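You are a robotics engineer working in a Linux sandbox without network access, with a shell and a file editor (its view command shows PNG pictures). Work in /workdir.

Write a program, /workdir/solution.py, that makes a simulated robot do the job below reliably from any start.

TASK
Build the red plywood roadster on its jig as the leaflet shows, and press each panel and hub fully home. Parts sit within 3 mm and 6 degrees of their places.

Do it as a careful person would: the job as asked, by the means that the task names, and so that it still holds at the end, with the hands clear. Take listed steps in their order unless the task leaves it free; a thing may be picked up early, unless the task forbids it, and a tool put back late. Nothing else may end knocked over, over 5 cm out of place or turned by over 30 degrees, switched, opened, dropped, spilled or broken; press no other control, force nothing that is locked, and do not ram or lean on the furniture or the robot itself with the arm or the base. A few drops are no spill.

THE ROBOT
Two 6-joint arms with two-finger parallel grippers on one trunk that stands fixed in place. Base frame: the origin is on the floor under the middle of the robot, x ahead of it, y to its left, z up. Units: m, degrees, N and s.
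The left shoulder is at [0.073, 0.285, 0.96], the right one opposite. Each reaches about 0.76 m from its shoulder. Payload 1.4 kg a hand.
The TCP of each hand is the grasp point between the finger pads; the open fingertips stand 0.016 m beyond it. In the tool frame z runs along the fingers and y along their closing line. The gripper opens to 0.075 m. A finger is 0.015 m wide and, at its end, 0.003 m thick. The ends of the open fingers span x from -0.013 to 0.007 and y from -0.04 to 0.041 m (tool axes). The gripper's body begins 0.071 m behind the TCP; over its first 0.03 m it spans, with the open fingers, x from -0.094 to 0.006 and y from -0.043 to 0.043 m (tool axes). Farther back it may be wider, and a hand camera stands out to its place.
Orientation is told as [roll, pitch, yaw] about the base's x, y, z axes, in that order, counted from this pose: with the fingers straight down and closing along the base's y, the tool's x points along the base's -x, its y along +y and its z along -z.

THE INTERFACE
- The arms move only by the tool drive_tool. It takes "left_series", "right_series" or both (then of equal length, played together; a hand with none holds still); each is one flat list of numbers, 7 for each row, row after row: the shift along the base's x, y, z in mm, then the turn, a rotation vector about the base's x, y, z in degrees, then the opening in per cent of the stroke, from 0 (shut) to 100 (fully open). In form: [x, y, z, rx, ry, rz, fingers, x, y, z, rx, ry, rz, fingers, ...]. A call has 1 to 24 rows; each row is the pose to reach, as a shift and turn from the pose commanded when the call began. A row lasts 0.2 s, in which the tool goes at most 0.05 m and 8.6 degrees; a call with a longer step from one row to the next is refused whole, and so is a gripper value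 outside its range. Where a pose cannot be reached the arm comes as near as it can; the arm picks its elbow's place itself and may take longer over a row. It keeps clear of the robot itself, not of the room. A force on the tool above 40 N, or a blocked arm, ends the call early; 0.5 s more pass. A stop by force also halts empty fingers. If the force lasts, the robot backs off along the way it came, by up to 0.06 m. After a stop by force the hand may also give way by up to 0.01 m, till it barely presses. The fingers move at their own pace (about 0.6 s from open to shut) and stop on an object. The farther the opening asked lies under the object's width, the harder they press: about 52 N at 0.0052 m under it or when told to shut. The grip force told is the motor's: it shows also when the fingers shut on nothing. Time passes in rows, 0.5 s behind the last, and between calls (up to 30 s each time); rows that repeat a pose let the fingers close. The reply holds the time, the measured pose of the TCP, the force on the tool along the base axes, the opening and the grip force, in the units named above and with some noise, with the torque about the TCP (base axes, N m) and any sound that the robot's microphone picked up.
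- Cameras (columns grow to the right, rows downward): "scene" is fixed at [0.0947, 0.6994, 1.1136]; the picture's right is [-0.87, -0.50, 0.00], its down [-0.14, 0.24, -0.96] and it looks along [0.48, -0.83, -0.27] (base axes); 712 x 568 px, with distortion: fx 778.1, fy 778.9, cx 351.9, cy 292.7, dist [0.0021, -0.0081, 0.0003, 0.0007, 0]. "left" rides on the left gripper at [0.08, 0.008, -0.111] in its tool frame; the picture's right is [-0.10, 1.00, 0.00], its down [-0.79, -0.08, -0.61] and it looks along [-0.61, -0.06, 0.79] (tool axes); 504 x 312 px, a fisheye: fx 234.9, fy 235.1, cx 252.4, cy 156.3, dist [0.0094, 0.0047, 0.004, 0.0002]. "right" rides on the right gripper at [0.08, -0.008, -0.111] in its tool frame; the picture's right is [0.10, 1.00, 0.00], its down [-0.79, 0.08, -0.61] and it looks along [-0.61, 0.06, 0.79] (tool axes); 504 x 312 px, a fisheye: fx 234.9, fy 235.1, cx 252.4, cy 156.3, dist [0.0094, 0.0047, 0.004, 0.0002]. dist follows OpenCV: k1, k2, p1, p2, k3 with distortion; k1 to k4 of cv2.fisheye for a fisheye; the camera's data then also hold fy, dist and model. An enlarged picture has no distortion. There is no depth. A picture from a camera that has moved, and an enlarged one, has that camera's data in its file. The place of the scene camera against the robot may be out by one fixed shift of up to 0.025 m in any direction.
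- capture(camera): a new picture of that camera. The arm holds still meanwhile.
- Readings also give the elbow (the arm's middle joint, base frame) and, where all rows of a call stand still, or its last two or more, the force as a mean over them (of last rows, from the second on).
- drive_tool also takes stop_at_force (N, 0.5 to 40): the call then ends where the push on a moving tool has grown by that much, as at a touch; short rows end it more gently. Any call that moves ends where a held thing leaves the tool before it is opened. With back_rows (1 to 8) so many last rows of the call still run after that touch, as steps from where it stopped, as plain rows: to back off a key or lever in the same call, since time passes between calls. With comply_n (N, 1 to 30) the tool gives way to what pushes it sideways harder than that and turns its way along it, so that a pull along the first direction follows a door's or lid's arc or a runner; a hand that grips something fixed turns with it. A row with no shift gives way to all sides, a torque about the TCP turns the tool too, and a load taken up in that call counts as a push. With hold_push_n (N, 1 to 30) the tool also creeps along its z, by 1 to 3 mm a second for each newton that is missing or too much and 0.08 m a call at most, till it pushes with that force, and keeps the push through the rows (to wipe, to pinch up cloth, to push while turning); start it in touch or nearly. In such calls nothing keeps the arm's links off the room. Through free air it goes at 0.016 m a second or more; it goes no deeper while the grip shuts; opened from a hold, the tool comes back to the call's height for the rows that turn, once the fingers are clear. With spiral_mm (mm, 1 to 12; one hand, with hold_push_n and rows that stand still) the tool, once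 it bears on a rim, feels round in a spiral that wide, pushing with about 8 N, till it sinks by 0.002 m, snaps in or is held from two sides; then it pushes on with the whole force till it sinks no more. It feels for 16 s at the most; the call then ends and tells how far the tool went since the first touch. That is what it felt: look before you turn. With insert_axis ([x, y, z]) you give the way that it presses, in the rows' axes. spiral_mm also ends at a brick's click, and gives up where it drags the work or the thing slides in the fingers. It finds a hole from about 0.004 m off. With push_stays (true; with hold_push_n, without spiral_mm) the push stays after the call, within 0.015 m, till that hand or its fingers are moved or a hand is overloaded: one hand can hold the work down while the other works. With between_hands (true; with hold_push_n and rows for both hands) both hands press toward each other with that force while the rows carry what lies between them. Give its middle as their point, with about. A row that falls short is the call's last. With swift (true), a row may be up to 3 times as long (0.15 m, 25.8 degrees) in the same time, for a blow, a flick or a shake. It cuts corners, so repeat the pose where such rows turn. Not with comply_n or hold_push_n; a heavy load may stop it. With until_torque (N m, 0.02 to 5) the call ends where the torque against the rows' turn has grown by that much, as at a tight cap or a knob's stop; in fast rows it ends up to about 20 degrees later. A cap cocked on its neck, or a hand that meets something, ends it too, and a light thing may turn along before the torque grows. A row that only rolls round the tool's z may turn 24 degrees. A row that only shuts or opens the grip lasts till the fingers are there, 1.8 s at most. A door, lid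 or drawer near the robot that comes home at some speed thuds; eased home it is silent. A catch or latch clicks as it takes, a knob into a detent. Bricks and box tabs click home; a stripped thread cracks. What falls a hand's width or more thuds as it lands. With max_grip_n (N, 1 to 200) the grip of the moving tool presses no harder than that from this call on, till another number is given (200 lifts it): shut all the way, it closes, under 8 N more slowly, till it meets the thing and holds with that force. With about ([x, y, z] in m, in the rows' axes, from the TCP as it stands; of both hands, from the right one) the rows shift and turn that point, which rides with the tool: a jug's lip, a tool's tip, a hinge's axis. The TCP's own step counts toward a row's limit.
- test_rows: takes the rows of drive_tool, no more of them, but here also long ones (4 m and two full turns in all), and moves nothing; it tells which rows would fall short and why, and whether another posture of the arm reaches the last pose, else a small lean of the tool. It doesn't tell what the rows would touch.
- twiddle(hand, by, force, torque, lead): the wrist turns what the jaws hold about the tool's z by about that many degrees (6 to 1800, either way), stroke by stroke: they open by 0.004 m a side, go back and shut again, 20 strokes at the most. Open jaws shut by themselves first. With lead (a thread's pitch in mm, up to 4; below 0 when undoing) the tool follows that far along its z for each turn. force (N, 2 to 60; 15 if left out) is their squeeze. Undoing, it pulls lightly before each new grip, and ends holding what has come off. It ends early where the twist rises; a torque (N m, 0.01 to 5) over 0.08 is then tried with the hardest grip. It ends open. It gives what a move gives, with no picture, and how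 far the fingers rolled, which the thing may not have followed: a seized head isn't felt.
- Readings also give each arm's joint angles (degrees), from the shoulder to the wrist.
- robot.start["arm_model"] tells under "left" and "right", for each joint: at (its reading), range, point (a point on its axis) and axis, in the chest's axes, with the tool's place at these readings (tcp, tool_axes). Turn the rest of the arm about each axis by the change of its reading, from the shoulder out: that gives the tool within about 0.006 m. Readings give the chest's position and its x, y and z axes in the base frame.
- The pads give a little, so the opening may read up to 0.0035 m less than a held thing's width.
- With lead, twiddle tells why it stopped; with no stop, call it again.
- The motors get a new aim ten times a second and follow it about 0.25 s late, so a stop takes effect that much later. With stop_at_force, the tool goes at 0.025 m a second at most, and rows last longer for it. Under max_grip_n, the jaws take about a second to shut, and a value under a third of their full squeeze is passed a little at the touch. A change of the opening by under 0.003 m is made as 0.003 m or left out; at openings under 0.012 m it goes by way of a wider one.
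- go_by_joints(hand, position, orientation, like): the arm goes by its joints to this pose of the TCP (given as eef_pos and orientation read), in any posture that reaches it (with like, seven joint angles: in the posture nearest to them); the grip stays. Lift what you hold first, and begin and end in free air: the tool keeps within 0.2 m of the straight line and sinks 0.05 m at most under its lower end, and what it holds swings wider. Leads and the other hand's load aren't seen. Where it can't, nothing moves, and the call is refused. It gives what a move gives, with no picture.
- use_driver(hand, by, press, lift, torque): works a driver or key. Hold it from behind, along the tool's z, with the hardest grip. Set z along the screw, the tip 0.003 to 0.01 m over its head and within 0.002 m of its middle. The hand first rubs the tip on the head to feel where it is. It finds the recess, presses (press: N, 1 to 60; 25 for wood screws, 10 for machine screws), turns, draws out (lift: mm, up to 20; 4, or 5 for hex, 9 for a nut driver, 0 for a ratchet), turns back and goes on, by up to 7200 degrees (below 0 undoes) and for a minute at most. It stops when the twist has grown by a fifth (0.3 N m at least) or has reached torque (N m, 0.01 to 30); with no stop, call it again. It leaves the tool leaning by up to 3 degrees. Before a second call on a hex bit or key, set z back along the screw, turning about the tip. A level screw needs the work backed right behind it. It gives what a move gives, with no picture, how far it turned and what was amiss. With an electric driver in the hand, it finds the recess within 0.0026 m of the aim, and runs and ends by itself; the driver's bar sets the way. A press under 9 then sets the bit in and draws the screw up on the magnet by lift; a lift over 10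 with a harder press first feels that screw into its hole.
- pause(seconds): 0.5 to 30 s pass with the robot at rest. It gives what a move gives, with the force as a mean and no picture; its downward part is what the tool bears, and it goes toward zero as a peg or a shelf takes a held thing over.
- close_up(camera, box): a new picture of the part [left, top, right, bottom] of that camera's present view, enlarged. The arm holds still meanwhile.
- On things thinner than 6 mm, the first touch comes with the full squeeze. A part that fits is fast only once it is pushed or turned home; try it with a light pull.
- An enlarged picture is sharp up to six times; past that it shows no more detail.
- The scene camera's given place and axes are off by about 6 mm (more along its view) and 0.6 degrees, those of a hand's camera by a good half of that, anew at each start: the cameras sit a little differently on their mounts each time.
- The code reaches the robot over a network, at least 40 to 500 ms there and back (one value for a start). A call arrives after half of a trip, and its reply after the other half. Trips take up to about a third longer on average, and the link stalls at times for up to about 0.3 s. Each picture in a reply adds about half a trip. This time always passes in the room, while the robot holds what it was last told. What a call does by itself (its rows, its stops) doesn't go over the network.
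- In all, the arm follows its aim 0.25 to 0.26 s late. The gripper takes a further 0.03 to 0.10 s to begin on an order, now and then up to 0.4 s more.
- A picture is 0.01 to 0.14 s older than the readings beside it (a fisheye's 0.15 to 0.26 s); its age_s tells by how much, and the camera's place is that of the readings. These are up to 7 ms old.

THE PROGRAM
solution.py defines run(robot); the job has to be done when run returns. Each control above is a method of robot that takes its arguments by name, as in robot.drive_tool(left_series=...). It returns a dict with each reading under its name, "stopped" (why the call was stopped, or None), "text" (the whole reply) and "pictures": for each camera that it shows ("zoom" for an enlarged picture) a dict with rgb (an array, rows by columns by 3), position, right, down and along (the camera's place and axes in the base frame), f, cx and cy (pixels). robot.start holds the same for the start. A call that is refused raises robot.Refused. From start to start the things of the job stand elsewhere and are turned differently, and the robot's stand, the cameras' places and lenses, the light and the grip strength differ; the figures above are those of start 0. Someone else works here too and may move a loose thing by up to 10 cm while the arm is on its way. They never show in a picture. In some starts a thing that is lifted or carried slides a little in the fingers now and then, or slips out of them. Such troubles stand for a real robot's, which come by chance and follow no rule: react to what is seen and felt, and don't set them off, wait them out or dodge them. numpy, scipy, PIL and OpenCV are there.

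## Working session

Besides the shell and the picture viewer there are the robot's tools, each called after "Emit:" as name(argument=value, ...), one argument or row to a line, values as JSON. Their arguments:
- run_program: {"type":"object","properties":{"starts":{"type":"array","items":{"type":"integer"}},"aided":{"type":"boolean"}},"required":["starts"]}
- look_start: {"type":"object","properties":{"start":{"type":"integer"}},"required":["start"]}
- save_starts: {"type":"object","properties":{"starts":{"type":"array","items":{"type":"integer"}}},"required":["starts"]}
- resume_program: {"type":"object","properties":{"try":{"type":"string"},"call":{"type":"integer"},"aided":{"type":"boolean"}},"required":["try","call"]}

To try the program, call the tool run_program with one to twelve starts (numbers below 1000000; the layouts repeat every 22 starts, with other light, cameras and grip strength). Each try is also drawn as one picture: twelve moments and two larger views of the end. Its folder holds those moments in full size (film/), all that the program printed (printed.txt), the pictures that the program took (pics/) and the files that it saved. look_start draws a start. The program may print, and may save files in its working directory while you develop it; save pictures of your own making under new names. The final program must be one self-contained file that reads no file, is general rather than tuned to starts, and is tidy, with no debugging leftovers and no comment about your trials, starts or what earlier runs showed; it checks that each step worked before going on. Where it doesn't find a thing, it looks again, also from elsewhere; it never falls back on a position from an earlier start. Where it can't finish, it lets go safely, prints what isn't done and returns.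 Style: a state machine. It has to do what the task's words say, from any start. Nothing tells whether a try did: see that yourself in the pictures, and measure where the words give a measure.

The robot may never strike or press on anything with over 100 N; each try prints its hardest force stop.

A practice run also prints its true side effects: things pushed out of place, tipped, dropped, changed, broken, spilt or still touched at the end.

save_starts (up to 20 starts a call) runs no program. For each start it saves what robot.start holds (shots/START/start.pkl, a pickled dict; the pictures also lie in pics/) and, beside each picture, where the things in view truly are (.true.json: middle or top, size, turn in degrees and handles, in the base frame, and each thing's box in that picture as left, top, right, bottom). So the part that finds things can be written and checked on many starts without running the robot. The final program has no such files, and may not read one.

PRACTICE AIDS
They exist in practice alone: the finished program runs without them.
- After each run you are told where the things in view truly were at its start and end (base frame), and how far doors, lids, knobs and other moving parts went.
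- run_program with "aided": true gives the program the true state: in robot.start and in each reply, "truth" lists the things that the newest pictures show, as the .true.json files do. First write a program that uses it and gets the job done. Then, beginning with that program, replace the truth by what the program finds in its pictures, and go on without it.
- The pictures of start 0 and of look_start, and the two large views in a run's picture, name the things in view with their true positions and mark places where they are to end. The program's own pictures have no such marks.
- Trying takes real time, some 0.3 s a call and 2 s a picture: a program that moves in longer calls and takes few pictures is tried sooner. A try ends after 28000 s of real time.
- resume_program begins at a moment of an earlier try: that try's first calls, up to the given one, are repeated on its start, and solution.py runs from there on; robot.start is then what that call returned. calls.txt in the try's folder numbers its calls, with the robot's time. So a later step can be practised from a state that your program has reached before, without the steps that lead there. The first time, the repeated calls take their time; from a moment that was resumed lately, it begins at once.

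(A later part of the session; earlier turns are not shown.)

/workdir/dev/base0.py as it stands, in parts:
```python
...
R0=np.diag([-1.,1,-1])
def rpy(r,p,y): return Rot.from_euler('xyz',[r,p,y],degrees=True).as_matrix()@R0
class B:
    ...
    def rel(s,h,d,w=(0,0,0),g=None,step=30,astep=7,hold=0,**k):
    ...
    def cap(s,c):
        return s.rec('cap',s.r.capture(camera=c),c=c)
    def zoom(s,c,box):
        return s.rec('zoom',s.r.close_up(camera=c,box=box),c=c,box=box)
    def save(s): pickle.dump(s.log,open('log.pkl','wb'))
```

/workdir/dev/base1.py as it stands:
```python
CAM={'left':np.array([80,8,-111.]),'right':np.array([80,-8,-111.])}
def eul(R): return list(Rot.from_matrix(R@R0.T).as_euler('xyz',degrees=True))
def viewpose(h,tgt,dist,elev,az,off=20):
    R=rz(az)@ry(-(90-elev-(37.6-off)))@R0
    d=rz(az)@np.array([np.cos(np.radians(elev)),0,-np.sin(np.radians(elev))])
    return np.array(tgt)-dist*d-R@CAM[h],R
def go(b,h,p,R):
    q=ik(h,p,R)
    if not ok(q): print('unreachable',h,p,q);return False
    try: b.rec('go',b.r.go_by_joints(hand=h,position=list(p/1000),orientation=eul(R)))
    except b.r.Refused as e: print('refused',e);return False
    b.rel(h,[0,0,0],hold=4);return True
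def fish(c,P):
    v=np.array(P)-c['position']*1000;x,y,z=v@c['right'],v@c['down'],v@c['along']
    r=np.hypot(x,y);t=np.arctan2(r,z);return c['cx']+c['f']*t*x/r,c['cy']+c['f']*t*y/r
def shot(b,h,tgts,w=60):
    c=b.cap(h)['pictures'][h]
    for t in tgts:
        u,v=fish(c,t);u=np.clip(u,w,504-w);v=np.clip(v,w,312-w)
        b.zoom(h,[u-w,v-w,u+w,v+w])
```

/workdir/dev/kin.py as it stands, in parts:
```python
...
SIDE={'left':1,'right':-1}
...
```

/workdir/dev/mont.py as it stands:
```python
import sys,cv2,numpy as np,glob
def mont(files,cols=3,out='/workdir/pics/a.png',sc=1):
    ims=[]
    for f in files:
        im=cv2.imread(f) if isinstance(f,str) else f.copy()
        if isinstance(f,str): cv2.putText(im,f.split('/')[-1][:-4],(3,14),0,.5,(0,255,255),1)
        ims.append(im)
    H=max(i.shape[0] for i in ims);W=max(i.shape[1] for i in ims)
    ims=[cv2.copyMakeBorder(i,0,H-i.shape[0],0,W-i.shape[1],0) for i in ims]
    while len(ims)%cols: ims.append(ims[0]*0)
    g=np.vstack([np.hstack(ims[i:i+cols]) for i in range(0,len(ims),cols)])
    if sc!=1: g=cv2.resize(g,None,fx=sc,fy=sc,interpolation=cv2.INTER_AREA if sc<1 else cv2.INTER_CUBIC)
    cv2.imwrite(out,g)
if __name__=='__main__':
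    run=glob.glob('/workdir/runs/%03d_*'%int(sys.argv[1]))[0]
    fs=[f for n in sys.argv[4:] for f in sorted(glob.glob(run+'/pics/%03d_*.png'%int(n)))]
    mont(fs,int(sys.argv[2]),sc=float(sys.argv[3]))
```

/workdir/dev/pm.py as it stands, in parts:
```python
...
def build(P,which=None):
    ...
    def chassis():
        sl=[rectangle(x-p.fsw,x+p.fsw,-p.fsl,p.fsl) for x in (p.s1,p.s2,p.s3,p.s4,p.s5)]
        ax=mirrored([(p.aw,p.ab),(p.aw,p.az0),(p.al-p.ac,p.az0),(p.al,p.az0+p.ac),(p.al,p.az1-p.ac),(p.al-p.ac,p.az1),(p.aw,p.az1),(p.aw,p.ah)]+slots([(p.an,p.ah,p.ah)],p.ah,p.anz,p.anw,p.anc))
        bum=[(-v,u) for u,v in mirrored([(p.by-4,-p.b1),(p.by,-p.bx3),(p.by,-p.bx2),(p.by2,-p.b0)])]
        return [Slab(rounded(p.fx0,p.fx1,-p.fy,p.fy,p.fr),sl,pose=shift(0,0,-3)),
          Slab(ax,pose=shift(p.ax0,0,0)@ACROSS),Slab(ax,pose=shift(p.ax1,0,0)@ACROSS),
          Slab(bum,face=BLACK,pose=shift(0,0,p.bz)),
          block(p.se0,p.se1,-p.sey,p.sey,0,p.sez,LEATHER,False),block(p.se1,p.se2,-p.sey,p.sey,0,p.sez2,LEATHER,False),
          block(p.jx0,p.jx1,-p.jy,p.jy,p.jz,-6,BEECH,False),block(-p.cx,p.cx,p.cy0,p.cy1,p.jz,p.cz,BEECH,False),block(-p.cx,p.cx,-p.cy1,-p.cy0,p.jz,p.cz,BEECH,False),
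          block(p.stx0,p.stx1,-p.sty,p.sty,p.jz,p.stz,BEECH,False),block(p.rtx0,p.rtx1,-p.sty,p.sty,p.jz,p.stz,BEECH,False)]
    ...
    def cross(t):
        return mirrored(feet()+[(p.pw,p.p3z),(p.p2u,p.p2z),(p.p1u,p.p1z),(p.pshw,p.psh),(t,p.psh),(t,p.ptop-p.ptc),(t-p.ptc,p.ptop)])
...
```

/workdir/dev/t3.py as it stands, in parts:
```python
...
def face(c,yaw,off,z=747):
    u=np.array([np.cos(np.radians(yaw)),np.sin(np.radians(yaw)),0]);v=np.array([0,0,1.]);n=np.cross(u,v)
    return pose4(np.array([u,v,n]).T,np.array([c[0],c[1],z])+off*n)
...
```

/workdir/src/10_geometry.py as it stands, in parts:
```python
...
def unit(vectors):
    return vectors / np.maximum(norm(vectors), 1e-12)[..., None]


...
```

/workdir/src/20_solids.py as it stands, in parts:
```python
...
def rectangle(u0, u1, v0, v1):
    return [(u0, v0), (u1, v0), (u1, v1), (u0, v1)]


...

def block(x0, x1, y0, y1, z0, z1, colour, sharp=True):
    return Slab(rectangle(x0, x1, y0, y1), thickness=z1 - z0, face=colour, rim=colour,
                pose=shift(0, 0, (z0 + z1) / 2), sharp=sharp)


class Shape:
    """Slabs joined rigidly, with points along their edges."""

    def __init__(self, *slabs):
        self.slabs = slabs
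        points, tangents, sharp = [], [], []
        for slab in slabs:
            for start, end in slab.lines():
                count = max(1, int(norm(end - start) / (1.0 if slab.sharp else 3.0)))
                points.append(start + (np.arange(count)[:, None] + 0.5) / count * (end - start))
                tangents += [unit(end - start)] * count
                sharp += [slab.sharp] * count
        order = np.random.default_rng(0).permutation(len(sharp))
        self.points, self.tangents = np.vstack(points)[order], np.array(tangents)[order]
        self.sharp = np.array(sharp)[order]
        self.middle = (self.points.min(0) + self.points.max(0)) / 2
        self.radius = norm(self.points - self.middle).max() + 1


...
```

View /workdir/pics/a.png

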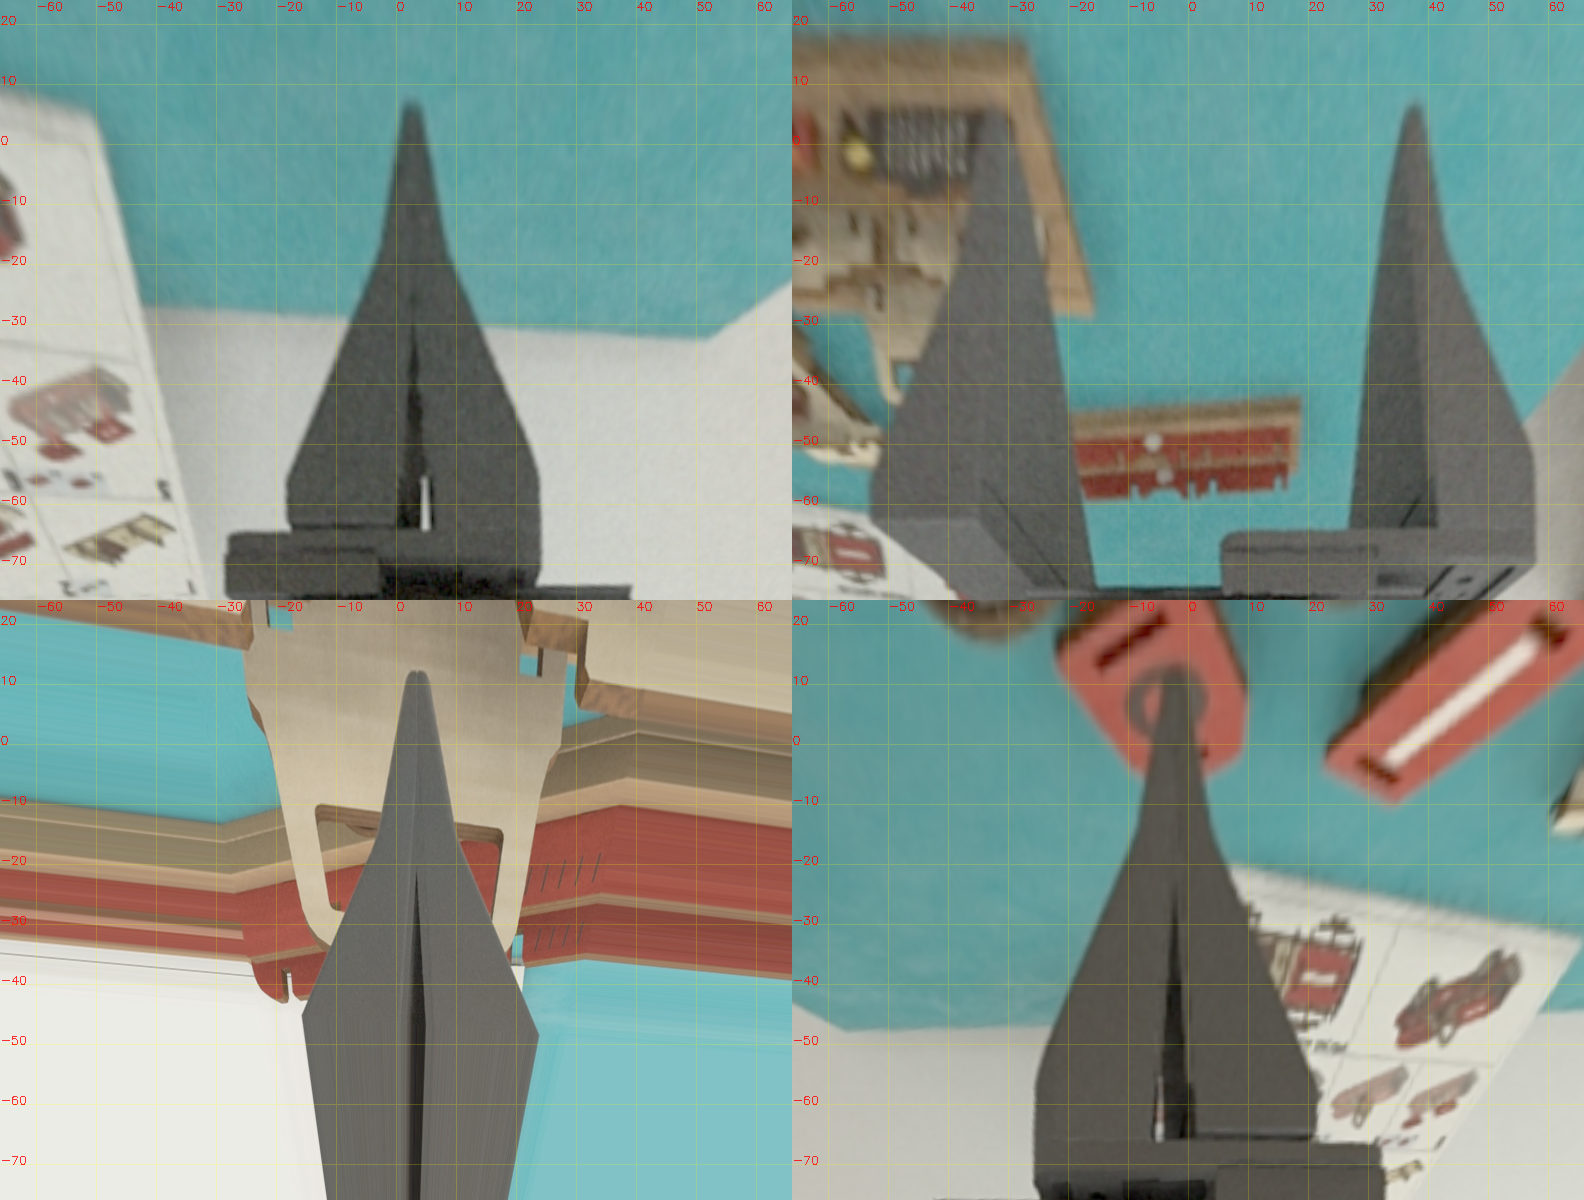

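```bash
cd /workdir/dev; cat > e8.py <<'EOF'
def run(robot):
    b=B(robot)
    for h in ('right','left'):
        s=SIDE[h]
        go(b,h,np.array([390,340*s,1000.]),R0)
    for h in ('right','left'):
        s=SIDE[h]
        b.cap(h)
        go(b,h,np.array([390,90*s,1000.]),R0);b.cap(h)
        go(b,h,np.array([500,340*s,900.]),rpy(0,15,0))
        for g in (100,45,0):
            b.rel(h,[0,0,0],g=g,hold=6)
            b.zoom(h,[152,100,352,300])
            b.zoom(h,[252-70,90,252+70,230] if g==100 else [252-45,100,252+45,190])
        go(b,h,np.array([390,340*s,1000.]),R0);b.cap(h)
    b.save()
EOF
cat base0.py kin.py base1.py e8.py > ../solution.py
```

```text
(no output)
```

Emit:
run_program(
  starts=[0,3,5,9,10,14],
)

```text
start 0: the program ran to its end; ended at 29 s after 32 calls; force stops 0; side effects: none; picture: runs/011_start0/film.png
truly, at the start (base frame, m): black road wheel middle [0.416, -0.23, 0.775], turned -89.0 degrees; black road wheel middle [0.417, -0.32, 0.775], turned -89.0 degrees; black road wheel middle [0.458, -0.229, 0.775], turned -89.0 degrees; black road wheel middle [0.459, -0.319, 0.775], turned -89.0 degrees; red body side middle [0.579, 0.184, 0.767], turned -164.0 degrees; red body side middle [0.619, 0.196, 0.767], turned -164.0 degrees; black radiator middle [0.416, 0.25, 0.775], turned -98.0 degrees; red tailboard middle [0.403, 0.151, 0.775], turned -98.0 degrees; pale cross wall middle [0.454, 0.244, 0.775], turned -98.0 degrees; pale cross wall middle [0.44, 0.145, 0.775], turned -98.0 degrees; big windscreen middle [0.491, 0.189, 0.791], turned -98.0 degrees; striped engine cover middle [0.678, -0.229, 0.757], turned -111.0 degrees; red rear deck middle [0.543, -0.265, 0.757], turned -67.0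 degrees; pale hub middle [0.374, -0.186, 0.76], turned 91.0 degrees; pale hub middle [0.374, -0.246, 0.76], turned 91.0 degrees; pale hub middle [0.375, -0.306, 0.76], turned 91.0 degrees
truly, at the end (base frame, m): black road wheel middle [0.416, -0.23, 0.775], turned -89.0 degrees; black road wheel middle [0.417, -0.32, 0.775], turned -89.0 degrees; black road wheel middle [0.458, -0.229, 0.775], turned -89.0 degrees; black road wheel middle [0.459, -0.319, 0.775], turned -89.0 degrees; red body side middle [0.579, 0.184, 0.767], turned -164.0 degrees; red body side middle [0.619, 0.196, 0.767], turned -164.0 degrees; black radiator middle [0.416, 0.25, 0.775], turned -98.0 degrees; red tailboard middle [0.403, 0.151, 0.775], turned -98.0 degrees; pale cross wall middle [0.454, 0.244, 0.775], turned -98.0 degrees; pale cross wall middle [0.44, 0.145, 0.775], turned -98.0 degrees; big windscreen middle [0.491, 0.189, 0.791], turned -98.0 degrees; striped engine cover middle [0.678, -0.229, 0.757], turned -111.0 degrees; red rear deck middle [0.543, -0.265, 0.757], turned -67.0 degrees; pale hub middle [0.374, -0.186, 0.76], turned 91.0 degrees; pale hub middle [0.374, -0.246, 0.76], turned 91.0 degrees; pale hub middle [0.375, -0.306, 0.76], turned 91.0 degrees
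unreachable right [ 390.  -90. 1000.] [29.31409408 39.75659109 46.14773884 94.09567007 90.         29.31409408]
unreachable right [ 500. -340.  900.] None
unreachable left [ 390.   90. 1000.] [29.31409408 39.75659109 46.14773884 94.09567007 90.         29.31409408]
unreachable left [500. 340. 900.] None

start 3: the program ran to its end; ended at 26 s after 32 calls; force stops 0; side effects: none; picture: runs/011_start3/film.png
truly, at the start (base frame, m): black road wheel middle [0.39, -0.28, 0.775], turned -100.0 degrees; black road wheel middle [0.375, -0.368, 0.775], turned -100.0 degrees; black road wheel middle [0.432, -0.286, 0.775], turned -100.0 degrees; black road wheel middle [0.417, -0.375, 0.775], turned -100.0 degrees; red body side middle [0.539, 0.185, 0.767], turned -154.0 degrees; red body side middle [0.577, 0.204, 0.767], turned -154.0 degrees; black radiator middle [0.352, 0.206, 0.775], turned -100.0 degrees; red tailboard middle [0.335, 0.108, 0.775], turned -100.0 degrees; pale cross wall middle [0.39, 0.2, 0.775], turned -100.0 degrees; pale cross wall middle [0.372, 0.101, 0.775], turned -100.0 degrees; big windscreen middle [0.425, 0.143, 0.791], turned -100.0 degrees; striped engine cover middle [0.523, -0.329, 0.757], turned -109.0 degrees; red rear deck middle [0.607, -0.444, 0.757], turned -116.0 degrees; pale hub middle [0.356, -0.228, 0.76], turned 80.0 degrees; pale hub middle [0.346, -0.287, 0.76], turned 80.0 degrees; pale hub middle [0.336, -0.347, 0.76], turned 80.0 degrees
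truly, at the end (base frame, m): black road wheel middle [0.39, -0.28, 0.775], turned -100.0 degrees; black road wheel middle [0.375, -0.368, 0.775], turned -100.0 degrees; black road wheel middle [0.432, -0.286, 0.775], turned -100.0 degrees; black road wheel middle [0.417, -0.375, 0.775], turned -100.0 degrees; red body side middle [0.539, 0.185, 0.767], turned -154.0 degrees; red body side middle [0.577, 0.204, 0.767], turned -154.0 degrees; black radiator middle [0.352, 0.206, 0.775], turned -100.0 degrees; red tailboard middle [0.335, 0.108, 0.775], turned -100.0 degrees; pale cross wall middle [0.39, 0.2, 0.775], turned -100.0 degrees; pale cross wall middle [0.372, 0.101, 0.775], turned -100.0 degrees; big windscreen middle [0.425, 0.143, 0.791], turned -100.0 degrees; striped engine cover middle [0.523, -0.329, 0.757], turned -109.0 degrees; red rear deck middle [0.607, -0.444, 0.757], turned -116.0 degrees; pale hub middle [0.356, -0.228, 0.76], turned 80.0 degrees; pale hub middle [0.346, -0.287, 0.76], turned 80.0 degrees; pale hub middle [0.336, -0.347, 0.76], turned 80.0 degrees
unreachable right [ 390.  -90. 1000.] [29.31409408 39.75659109 46.14773884 94.09567007 90.         29.31409408]
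unreachable right [ 500. -340.  900.] None
unreachable left [ 390.   90. 1000.] [29.31409408 39.75659109 46.14773884 94.09567007 90.         29.31409408]
unreachable left [500. 340. 900.] None

start 5: the program ran to its end; ended at 25 s after 32 calls; force stops 0; side effects: none; picture: runs/011_start5/film.png
truly, at the start (base frame, m): black road wheel middle [0.428, -0.239, 0.775], turned -95.0 degrees; black road wheel middle [0.419, -0.329, 0.775], turned -95.0 degrees; black road wheel middle [0.47, -0.243, 0.775], turned -95.0 degrees; black road wheel middle [0.461, -0.333, 0.775], turned -95.0 degrees; red body side middle [0.569, 0.106, 0.767], turned -167.0 degrees; red body side middle [0.61, 0.115, 0.767], turned -167.0 degrees; black radiator middle [0.373, 0.203, 0.775], turned -89.0 degrees; red tailboard middle [0.375, 0.103, 0.775], turned -89.0 degrees; pale cross wall middle [0.411, 0.204, 0.775], turned -89.0 degrees; pale cross wall middle [0.413, 0.104, 0.775], turned -89.0 degrees; big windscreen middle [0.457, 0.155, 0.791], turned -89.0 degrees; striped engine cover middle [0.569, -0.245, 0.757], turned -83.0 degrees; red rear deck middle [0.585, -0.448, 0.757], turned -89.0 degrees; pale hub middle [0.39, -0.191, 0.76], turned 85.0 degrees; pale hub middle [0.385, -0.25, 0.76], turned 85.0 degrees; pale hub middle [0.379, -0.31, 0.76], turned 85.0 degrees
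truly, at the end (base frame, m): black road wheel middle [0.428, -0.239, 0.775], turned -95.0 degrees; black road wheel middle [0.419, -0.329, 0.775], turned -95.0 degrees; black road wheel middle [0.47, -0.243, 0.775], turned -95.0 degrees; black road wheel middle [0.461, -0.333, 0.775], turned -95.0 degrees; red body side middle [0.569, 0.106, 0.767], turned -167.0 degrees; red body side middle [0.61, 0.115, 0.767], turned -167.0 degrees; black radiator middle [0.373, 0.203, 0.775], turned -89.0 degrees; red tailboard middle [0.375, 0.103, 0.775], turned -89.0 degrees; pale cross wall middle [0.411, 0.204, 0.775], turned -89.0 degrees; pale cross wall middle [0.413, 0.104, 0.775], turned -89.0 degrees; big windscreen middle [0.457, 0.155, 0.791], turned -89.0 degrees; striped engine cover middle [0.569, -0.245, 0.757], turned -83.0 degrees; red rear deck middle [0.585, -0.448, 0.757], turned -89.0 degrees; pale hub middle [0.39, -0.191, 0.76], turned 85.0 degrees; pale hub middle [0.385, -0.25, 0.76], turned 85.0 degrees; pale hub middle [0.379, -0.31, 0.76], turned 85.0 degrees
unreachable right [ 390.  -90. 1000.] [29.31409408 39.75659109 46.14773884 94.09567007 90.         29.31409408]
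unreachable right [ 500. -340.  900.] None
unreachable left [ 390.   90. 1000.] [29.31409408 39.75659109 46.14773884 94.09567007 90.         29.31409408]
unreachable left [500. 340. 900.] None

start 9: the program ran to its end; ended at 27 s after 32 calls; force stops 0; side effects: none; picture: runs/011_start9/film.png
truly, at the start (base frame, m): black road wheel middle [0.422, -0.095, 0.775], turned -81.0 degrees; black road wheel middle [0.437, -0.183, 0.775], turned -81.0 degrees; black road wheel middle [0.464, -0.088, 0.775], turned -81.0 degrees; black road wheel middle [0.478, -0.177, 0.775], turned -81.0 degrees; red body side middle [0.633, 0.382, 0.767], turned -176.0 degrees; red body side middle [0.675, 0.385, 0.767], turned -176.0 degrees; black radiator middle [0.399, 0.344, 0.775], turned -80.0 degrees; red tailboard middle [0.416, 0.245, 0.775], turned -80.0 degrees; pale cross wall middle [0.436, 0.35, 0.775], turned -80.0 degrees; pale cross wall middle [0.453, 0.252, 0.775], turned -80.0 degrees; big windscreen middle [0.489, 0.309, 0.791], turned -80.0 degrees; striped engine cover middle [0.618, -0.005, 0.757], turned -115.0 degrees; red rear deck middle [0.588, -0.256, 0.757], turned -101.0 degrees; pale hub middle [0.374, -0.057, 0.76], turned 99.0 degrees; pale hub middle [0.383, -0.116, 0.76], turned 99.0 degrees; pale hub middle [0.393, -0.176, 0.76], turned 99.0 degrees
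truly, at the end (base frame, m): black road wheel middle [0.422, -0.095, 0.775], turned -81.0 degrees; black road wheel middle [0.437, -0.183, 0.775], turned -81.0 degrees; black road wheel middle [0.464, -0.088, 0.775], turned -81.0 degrees; black road wheel middle [0.478, -0.177, 0.775], turned -81.0 degrees; red body side middle [0.633, 0.382, 0.767], turned -176.0 degrees; red body side middle [0.675, 0.385, 0.767], turned -176.0 degrees; black radiator middle [0.399, 0.344, 0.775], turned -80.0 degrees; red tailboard middle [0.416, 0.245, 0.775], turned -80.0 degrees; pale cross wall middle [0.436, 0.35, 0.775], turned -80.0 degrees; pale cross wall middle [0.453, 0.252, 0.775], turned -80.0 degrees; big windscreen middle [0.489, 0.309, 0.791], turned -80.0 degrees; striped engine cover middle [0.618, -0.005, 0.757], turned -115.0 degrees; red rear deck middle [0.588, -0.256, 0.757], turned -101.0 degrees; pale hub middle [0.374, -0.057, 0.76], turned 99.0 degrees; pale hub middle [0.383, -0.116, 0.76], turned 99.0 degrees; pale hub middle [0.393, -0.176, 0.76], turned 99.0 degrees
unreachable right [ 390.  -90. 1000.] [29.31409408 39.75659109 46.14773884 94.09567007 90.         29.31409408]
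unreachable right [ 500. -340.  900.] None
unreachable left [ 390.   90. 1000.] [29.31409408 39.75659109 46.14773884 94.09567007 90.         29.31409408]
unreachable left [500. 340. 900.] None

start 10: the program ran to its end; ended at 27 s after 32 calls; force stops 0; side effects: none; picture: runs/011_start10/film.png
truly, at the start (base frame, m): black road wheel middle [0.443, -0.158, 0.775], turned -100.0 degrees; black road wheel middle [0.427, -0.247, 0.775], turned -100.0 degrees; black road wheel middle [0.484, -0.165, 0.775], turned -100.0 degrees; black road wheel middle [0.469, -0.254, 0.775], turned -100.0 degrees; red body side middle [0.563, 0.318, 0.767], turned 165.0 degrees; red body side middle [0.604, 0.307, 0.767], turned 165.0 degrees; black radiator middle [0.384, 0.232, 0.775], turned -84.0 degrees; red tailboard middle [0.393, 0.132, 0.775], turned -84.0 degrees; pale cross wall middle [0.421, 0.236, 0.775], turned -84.0 degrees; pale cross wall middle [0.431, 0.136, 0.775], turned -84.0 degrees; big windscreen middle [0.471, 0.19, 0.791], turned -84.0 degrees; striped engine cover middle [0.687, -0.154, 0.757], turned -100.0 degrees; red rear deck middle [0.576, -0.241, 0.757], turned -65.0 degrees; pale hub middle [0.409, -0.107, 0.76], turned 80.0 degrees; pale hub middle [0.399, -0.166, 0.76], turned 80.0 degrees; pale hub middle [0.388, -0.225, 0.76], turned 80.0 degrees
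truly, at the end (base frame, m): black road wheel middle [0.443, -0.158, 0.775], turned -100.0 degrees; black road wheel middle [0.427, -0.247, 0.775], turned -100.0 degrees; black road wheel middle [0.484, -0.165, 0.775], turned -100.0 degrees; black road wheel middle [0.469, -0.254, 0.775], turned -100.0 degrees; red body side middle [0.563, 0.318, 0.767], turned 165.0 degrees; red body side middle [0.604, 0.307, 0.767], turned 165.0 degrees; black radiator middle [0.384, 0.232, 0.775], turned -84.0 degrees; red tailboard middle [0.393, 0.132, 0.775], turned -84.0 degrees; pale cross wall middle [0.421, 0.236, 0.775], turned -84.0 degrees; pale cross wall middle [0.431, 0.136, 0.775], turned -84.0 degrees; big windscreen middle [0.471, 0.19, 0.791], turned -84.0 degrees; striped engine cover middle [0.687, -0.154, 0.757], turned -100.0 degrees; red rear deck middle [0.576, -0.241, 0.757], turned -65.0 degrees; pale hub middle [0.409, -0.107, 0.76], turned 80.0 degrees; pale hub middle [0.399, -0.166, 0.76], turned 80.0 degrees; pale hub middle [0.388, -0.225, 0.76], turned 80.0 degrees
unreachable right [ 390.  -90. 1000.] [29.31409408 39.75659109 46.14773884 94.09567007 90.         29.31409408]
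unreachable right [ 500. -340.  900.] None
unreachable left [ 390.   90. 1000.] [29.31409408 39.75659109 46.14773884 94.09567007 90.         29.31409408]
unreachable left [500. 340. 900.] None

start 14: the program ran to its end; ended at 30 s after 32 calls; force stops 0; side effects: none; picture: runs/011_start14/film.png
truly, at the start (base frame, m): black road wheel middle [0.42, -0.099, 0.775], turned -77.0 degrees; black road wheel middle [0.44, -0.186, 0.775], turned -77.0 degrees; black road wheel middle [0.461, -0.089, 0.775], turned -77.0 degrees; black road wheel middle [0.481, -0.177, 0.775], turned -77.0 degrees; red body side middle [0.586, 0.274, 0.767], turned -164.0 degrees; red body side middle [0.627, 0.285, 0.767], turned -164.0 degrees; black radiator middle [0.415, 0.322, 0.775], turned -98.0 degrees; red tailboard middle [0.401, 0.223, 0.775], turned -98.0 degrees; pale cross wall middle [0.452, 0.316, 0.775], turned -98.0 degrees; pale cross wall middle [0.439, 0.217, 0.775], turned -98.0 degrees; big windscreen middle [0.49, 0.261, 0.791], turned -98.0 degrees; striped engine cover middle [0.638, -0.073, 0.757], turned -97.0 degrees; red rear deck middle [0.629, -0.167, 0.757], turned -116.0 degrees; pale hub middle [0.37, -0.064, 0.76], turned 103.0 degrees; pale hub middle [0.383, -0.123, 0.76], turned 103.0 degrees; pale hub middle [0.396, -0.181, 0.76], turned 103.0 degrees
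truly, at the end (base frame, m): black road wheel middle [0.42, -0.099, 0.775], turned -77.0 degrees; black road wheel middle [0.44, -0.186, 0.775], turned -77.0 degrees; black road wheel middle [0.461, -0.089, 0.775], turned -77.0 degrees; black road wheel middle [0.481, -0.177, 0.775], turned -77.0 degrees; red body side middle [0.586, 0.274, 0.767], turned -164.0 degrees; red body side middle [0.627, 0.285, 0.767], turned -164.0 degrees; black radiator middle [0.415, 0.322, 0.775], turned -98.0 degrees; red tailboard middle [0.401, 0.223, 0.775], turned -98.0 degrees; pale cross wall middle [0.452, 0.316, 0.775], turned -98.0 degrees; pale cross wall middle [0.439, 0.217, 0.775], turned -98.0 degrees; big windscreen middle [0.49, 0.261, 0.791], turned -98.0 degrees; striped engine cover middle [0.638, -0.073, 0.757], turned -97.0 degrees; red rear deck middle [0.629, -0.167, 0.757], turned -116.0 degrees; pale hub middle [0.37, -0.064, 0.76], turned 103.0 degrees; pale hub middle [0.383, -0.123, 0.76], turned 103.0 degrees; pale hub middle [0.396, -0.181, 0.76], turned 103.0 degrees
unreachable right [ 390.  -90. 1000.] [29.31409408 39.75659109 46.14773884 94.09567007 90.         29.31409408]
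unreachable right [ 500. -340.  900.] None
unreachable left [ 390.   90. 1000.] [29.31409408 39.75659109 46.14773884 94.09567007 90.         29.31409408]
unreachable left [500. 340. 900.] None
```

```bash
cd /workdir; ls runs; ls runs/011*/pics | tr '\n' ' '
```

```text
002_start1
003_start0
004_start0
005_start0
006_start0
007_start0
008_start0
009_start15
010_start15
011_start0
011_start10
011_start14
011_start3
011_start5
011_start9
runs/011_start0/pics: 000_left.json 000_left.png 000_right.json 000_right.png 000_scene.json 000_scene.png 006_right.json 006_right.png 007_right.json 007_right.png 009_zoom.json 009_zoom.png 010_zoom.json 010_zoom.png 013_zoom.json 013_zoom.png 014_zoom.json 014_zoom.png 016_zoom.json 016_zoom.png 017_zoom.json 017_zoom.png 021_right.json 021_right.png 022_left.json 022_left.png 023_left.json 023_left.png 025_zoom.json 025_zoom.png 026_zoom.json 026_zoom.png 029_zoom.json 029_zoom.png 030_zoom.json 030_zoom.png 032_zoom.json 032_zoom.png 033_zoom.json 033_zoom.png 037_left.json 037_left.png  runs/011_start10/pics: 000_left.json 000_left.png 000_right.json 000_right.png 000_scene.json 000_scene.png 006_right.json 006_right.png 007_right.json 007_right.png 009_zoom.json 009_zoom.png 010_zoom.json 010_zoom.png 013_zoom.json 013_zoom.png 014_zoom.json 014_zoom.png 016_zoom.json 016_zoom.png 017_zoom.json 017_zoom.png 021_right.json 021_right.png 022_left.json 022_left.png 023_left.json 023_left.png 025_zoom.json 025_zoom.png 026_zoom.json 026_zoom.png 029_zoom.json 029_zoom.png 030_zoom.json 030_zoom.png 032_zoom.json 032_zoom.png 033_zoom.json 033_zoom.png 037_left.json 037_left.png  runs/011_start14/pics: 000_left.json 000_left.png 000_right.json 000_right.png 000_scene.json 000_scene.png 006_right.json 006_right.png 007_right.json 007_right.png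 009_zoom.json 009_zoom.png 010_zoom.json 010_zoom.png 013_zoom.json 013_zoom.png 014_zoom.json 014_zoom.png 016_zoom.json 016_zoom.png 017_zoom.json 017_zoom.png 021_right.json 021_right.png 022_left.json 022_left.png 023_left.json 023_left.png 025_zoom.json 025_zoom.png 026_zoom.json 026_zoom.png 029_zoom.json 029_zoom.png 030_zoom.json 030_zoom.png 032_zoom.json 032_zoom.png 033_zoom.json 033_zoom.png 037_left.json 037_left.png  runs/011_start3/pics: 000_left.json 000_left.png 000_right.json 000_right.png 000_scene.json 000_scene.png 006_right.json 006_right.png 007_right.json 007_right.png 009_zoom.json 009_zoom.png 010_zoom.json 010_zoom.png 013_zoom.json 013_zoom.png 014_zoom.json 014_zoom.png 016_zoom.json 016_zoom.png 017_zoom.json 017_zoom.png 021_right.json 021_right.png 022_left.json 022_left.png 023_left.json 023_left.png 025_zoom.json 025_zoom.png 026_zoom.json 026_zoom.png 028_zoom.json 028_zoom.png 030_zoom.json 030_zoom.png 032_zoom.json 032_zoom.png 033_zoom.json 033_zoom.png 037_left.json 037_left.png  runs/011_start5/pics: 000_left.json 000_left.png 000_right.json 000_right.png 000_scene.json 000_scene.png 006_right.json 006_right.png 007_right.json 007_right.png 009_zoom.json 009_zoom.png 010_zoom.json 010_zoom.png 012_zoom.json 012_zoom.png 013_zoom.json 013_zoom.png 016_zoom.json 016_zoom.png 017_zoom.json 017_zoom.png 020_right.json 020_right.png 021_left.json 021_left.png 022_left.json 022_left.png 024_zoom.json 024_zoom.png 026_zoom.json 026_zoom.png 028_zoom.json 028_zoom.png 029_zoom.json 029_zoom.png 031_zoom.json 031_zoom.png 033_zoom.json 033_zoom.png 036_left.json 036_left.png  runs/011_start9/pics: 000_left.json 000_left.png 000_right.json 000_right.png 000_scene.json 000_scene.png 006_right.json 006_right.png 007_right.json 007_right.png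 009_zoom.json 009_zoom.png 010_zoom.json 010_zoom.png 013_zoom.json 013_zoom.png 014_zoom.json 014_zoom.png 016_zoom.json 016_zoom.png 017_zoom.json 017_zoom.png 021_right.json 021_right.png 022_left.json 022_left.png 023_left.json 023_left.png 025_zoom.json 025_zoom.png 026_zoom.json 026_zoom.png 029_zoom.json 029_zoom.png 030_zoom.json 030_zoom.png 032_zoom.json 032_zoom.png 033_zoom.json 033_zoom.png 037_left.json 037_left.png 
```

```bash
cd /workdir; python3 - <<'EOF'
import sys;sys.path.insert(0,'dev')
from tools import *
f=sorted(glob.glob('runs/011_start9/pics/0*.png'))[3:]
g=sorted(glob.glob('runs/011_start3/pics/0*.png'))[3:]
mont([f[0],f[8],f[9],f[17],f[2],f[3],f[5],f[7],g[11],g[12],g[14],g[16]],4,sc=.85)
EOF
```

```text
(no output)
```

View /workdir/pics/a.png

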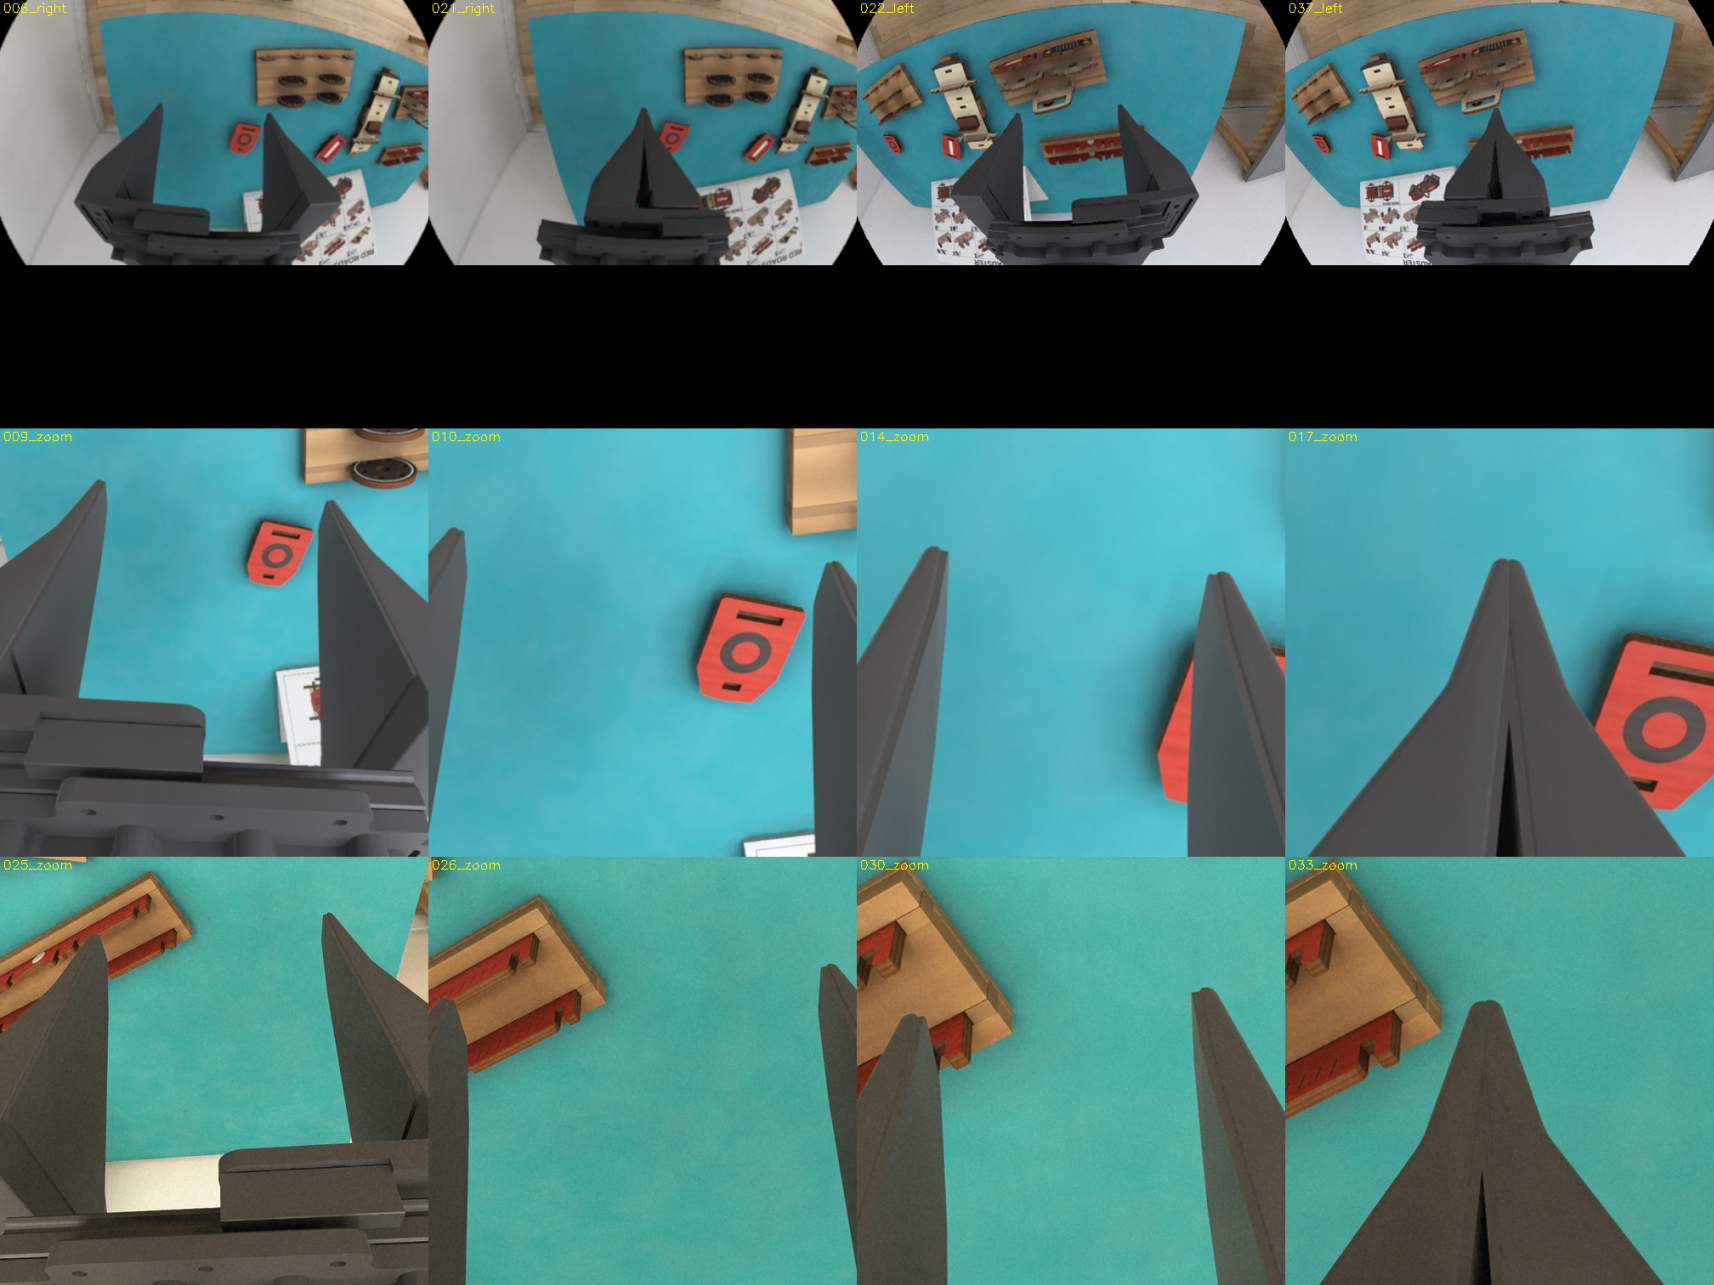

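```bash
cd /workdir; python3 - <<'EOF'
s=open('src/20_solids.py').read()
a=s.index('def block(');b=s.index('class Shape')
s=s[:a]+'''class Taper:
    """A solid between two level rectangles, each given as x0, x1, y0, y1, z."""

    def __init__(self, first, second, colour, sharp=False):
        self.pose, self.face, self.sharp = np.eye(4), colour, sharp
        self.corners = np.array([[(u, v, level[4]) for u, v in rectangle(*level[:4])] for level in (first, second)])
        lower, upper = self.corners
        faces = [lower, upper] + [np.array([lower[k - 1], lower[k], upper[k], upper[k - 1]]) for k in range(4)]
        normals = unit(np.array([np.cross(face[2] - face[0], face[3] - face[1]) for face in faces], float))
        middles = np.mean(faces, 1)
        self.normals = normals * np.sign(np.sum(normals * (middles - middles.mean(0)), 1))[:, None]
        self.heights = np.sum(self.normals * middles, 1)

    def hit(self, origin, rays, limit):
        rate = rays @ self.normals.T + 1e-12
        reach = (self.heights - self.normals @ origin) / rate
        enter = np.where(rate < 0, reach, -np.inf)
        depth = enter.max(1)
        chosen = np.flatnonzero((depth <= np.where(rate > 0, reach, np.inf).min(1)) & (depth > 0) & (depth < limit))
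        return chosen, depth[chosen], self.face, self.normals[enter[chosen].argmax(1)]

    def lines(self):
        lower, upper = self.corners
        return np.array([(ring[k - 1], ring[k]) for ring in (lower, upper) for k in range(4)] + list(zip(lower, upper)))

    def distance(self, points):
        return (points @ self.normals.T - self.heights).max(1)


def block(x0, x1, y0, y1, z0, z1, colour):
    return Taper((x0, x1, y0, y1, z0), (x0, x1, y0, y1, z1), colour)


'''+s[b:]
open('src/20_solids.py','w').write(s)
s=open('dev/pm.py').read().replace(',LEATHER,False)',',LEATHER)').replace(',BEECH,False)',',BEECH)');open('dev/pm.py','w').write(s)
EOF
cat dev/e5.py; python3 - <<'EOF'
import sys;sys.path.insert(0,'/workdir/dev')
from tools import *
f=sorted(glob.glob('/workdir/runs/008_start0/pics/0*.png'))[3:];print([x[-13:] for x in f])
mont(f,4,sc=.85)
EOF
```

```text
def pin(c,P):
    v=np.array(P)-c['position']*1000;x,y,z=v@c['right'],v@c['down'],v@c['along']
    return c['cx']+c['f']*x/z,c['cy']+c['f']*y/z
def run(robot):
    b=B(robot)
    sc=robot.start['pictures']['scene']
    go(b,'right',np.array([300,-330,970.]),R0)
    P=np.array([330,200,930.])
    for yaw,g in ((30,0),(-60,0),(-60,100),(30,100)):
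        R=rz(yaw)@R0
        go(b,'left',P,R)
        r=b.rel('left',[0,0,0],g=g,hold=4)
        p,R=b.pose('left')
        for t,w in (([-20,0,-80],200),([-10,0,-10],60)):
            u,v=pin(sc,p+R@t);print(u,v)
            u=np.clip(u,w*1.25,712-w*1.25);v=np.clip(v,w,568-w)
            b.zoom('scene',[u-w*1.25,v-w,u+w*1.25,v+w])
    b.save()
['/004_zoom.png', '/005_zoom.png', '/009_zoom.png', '/010_zoom.png', '/014_zoom.png', '/015_zoom.png', '/018_zoom.png', '/019_zoom.png']
```

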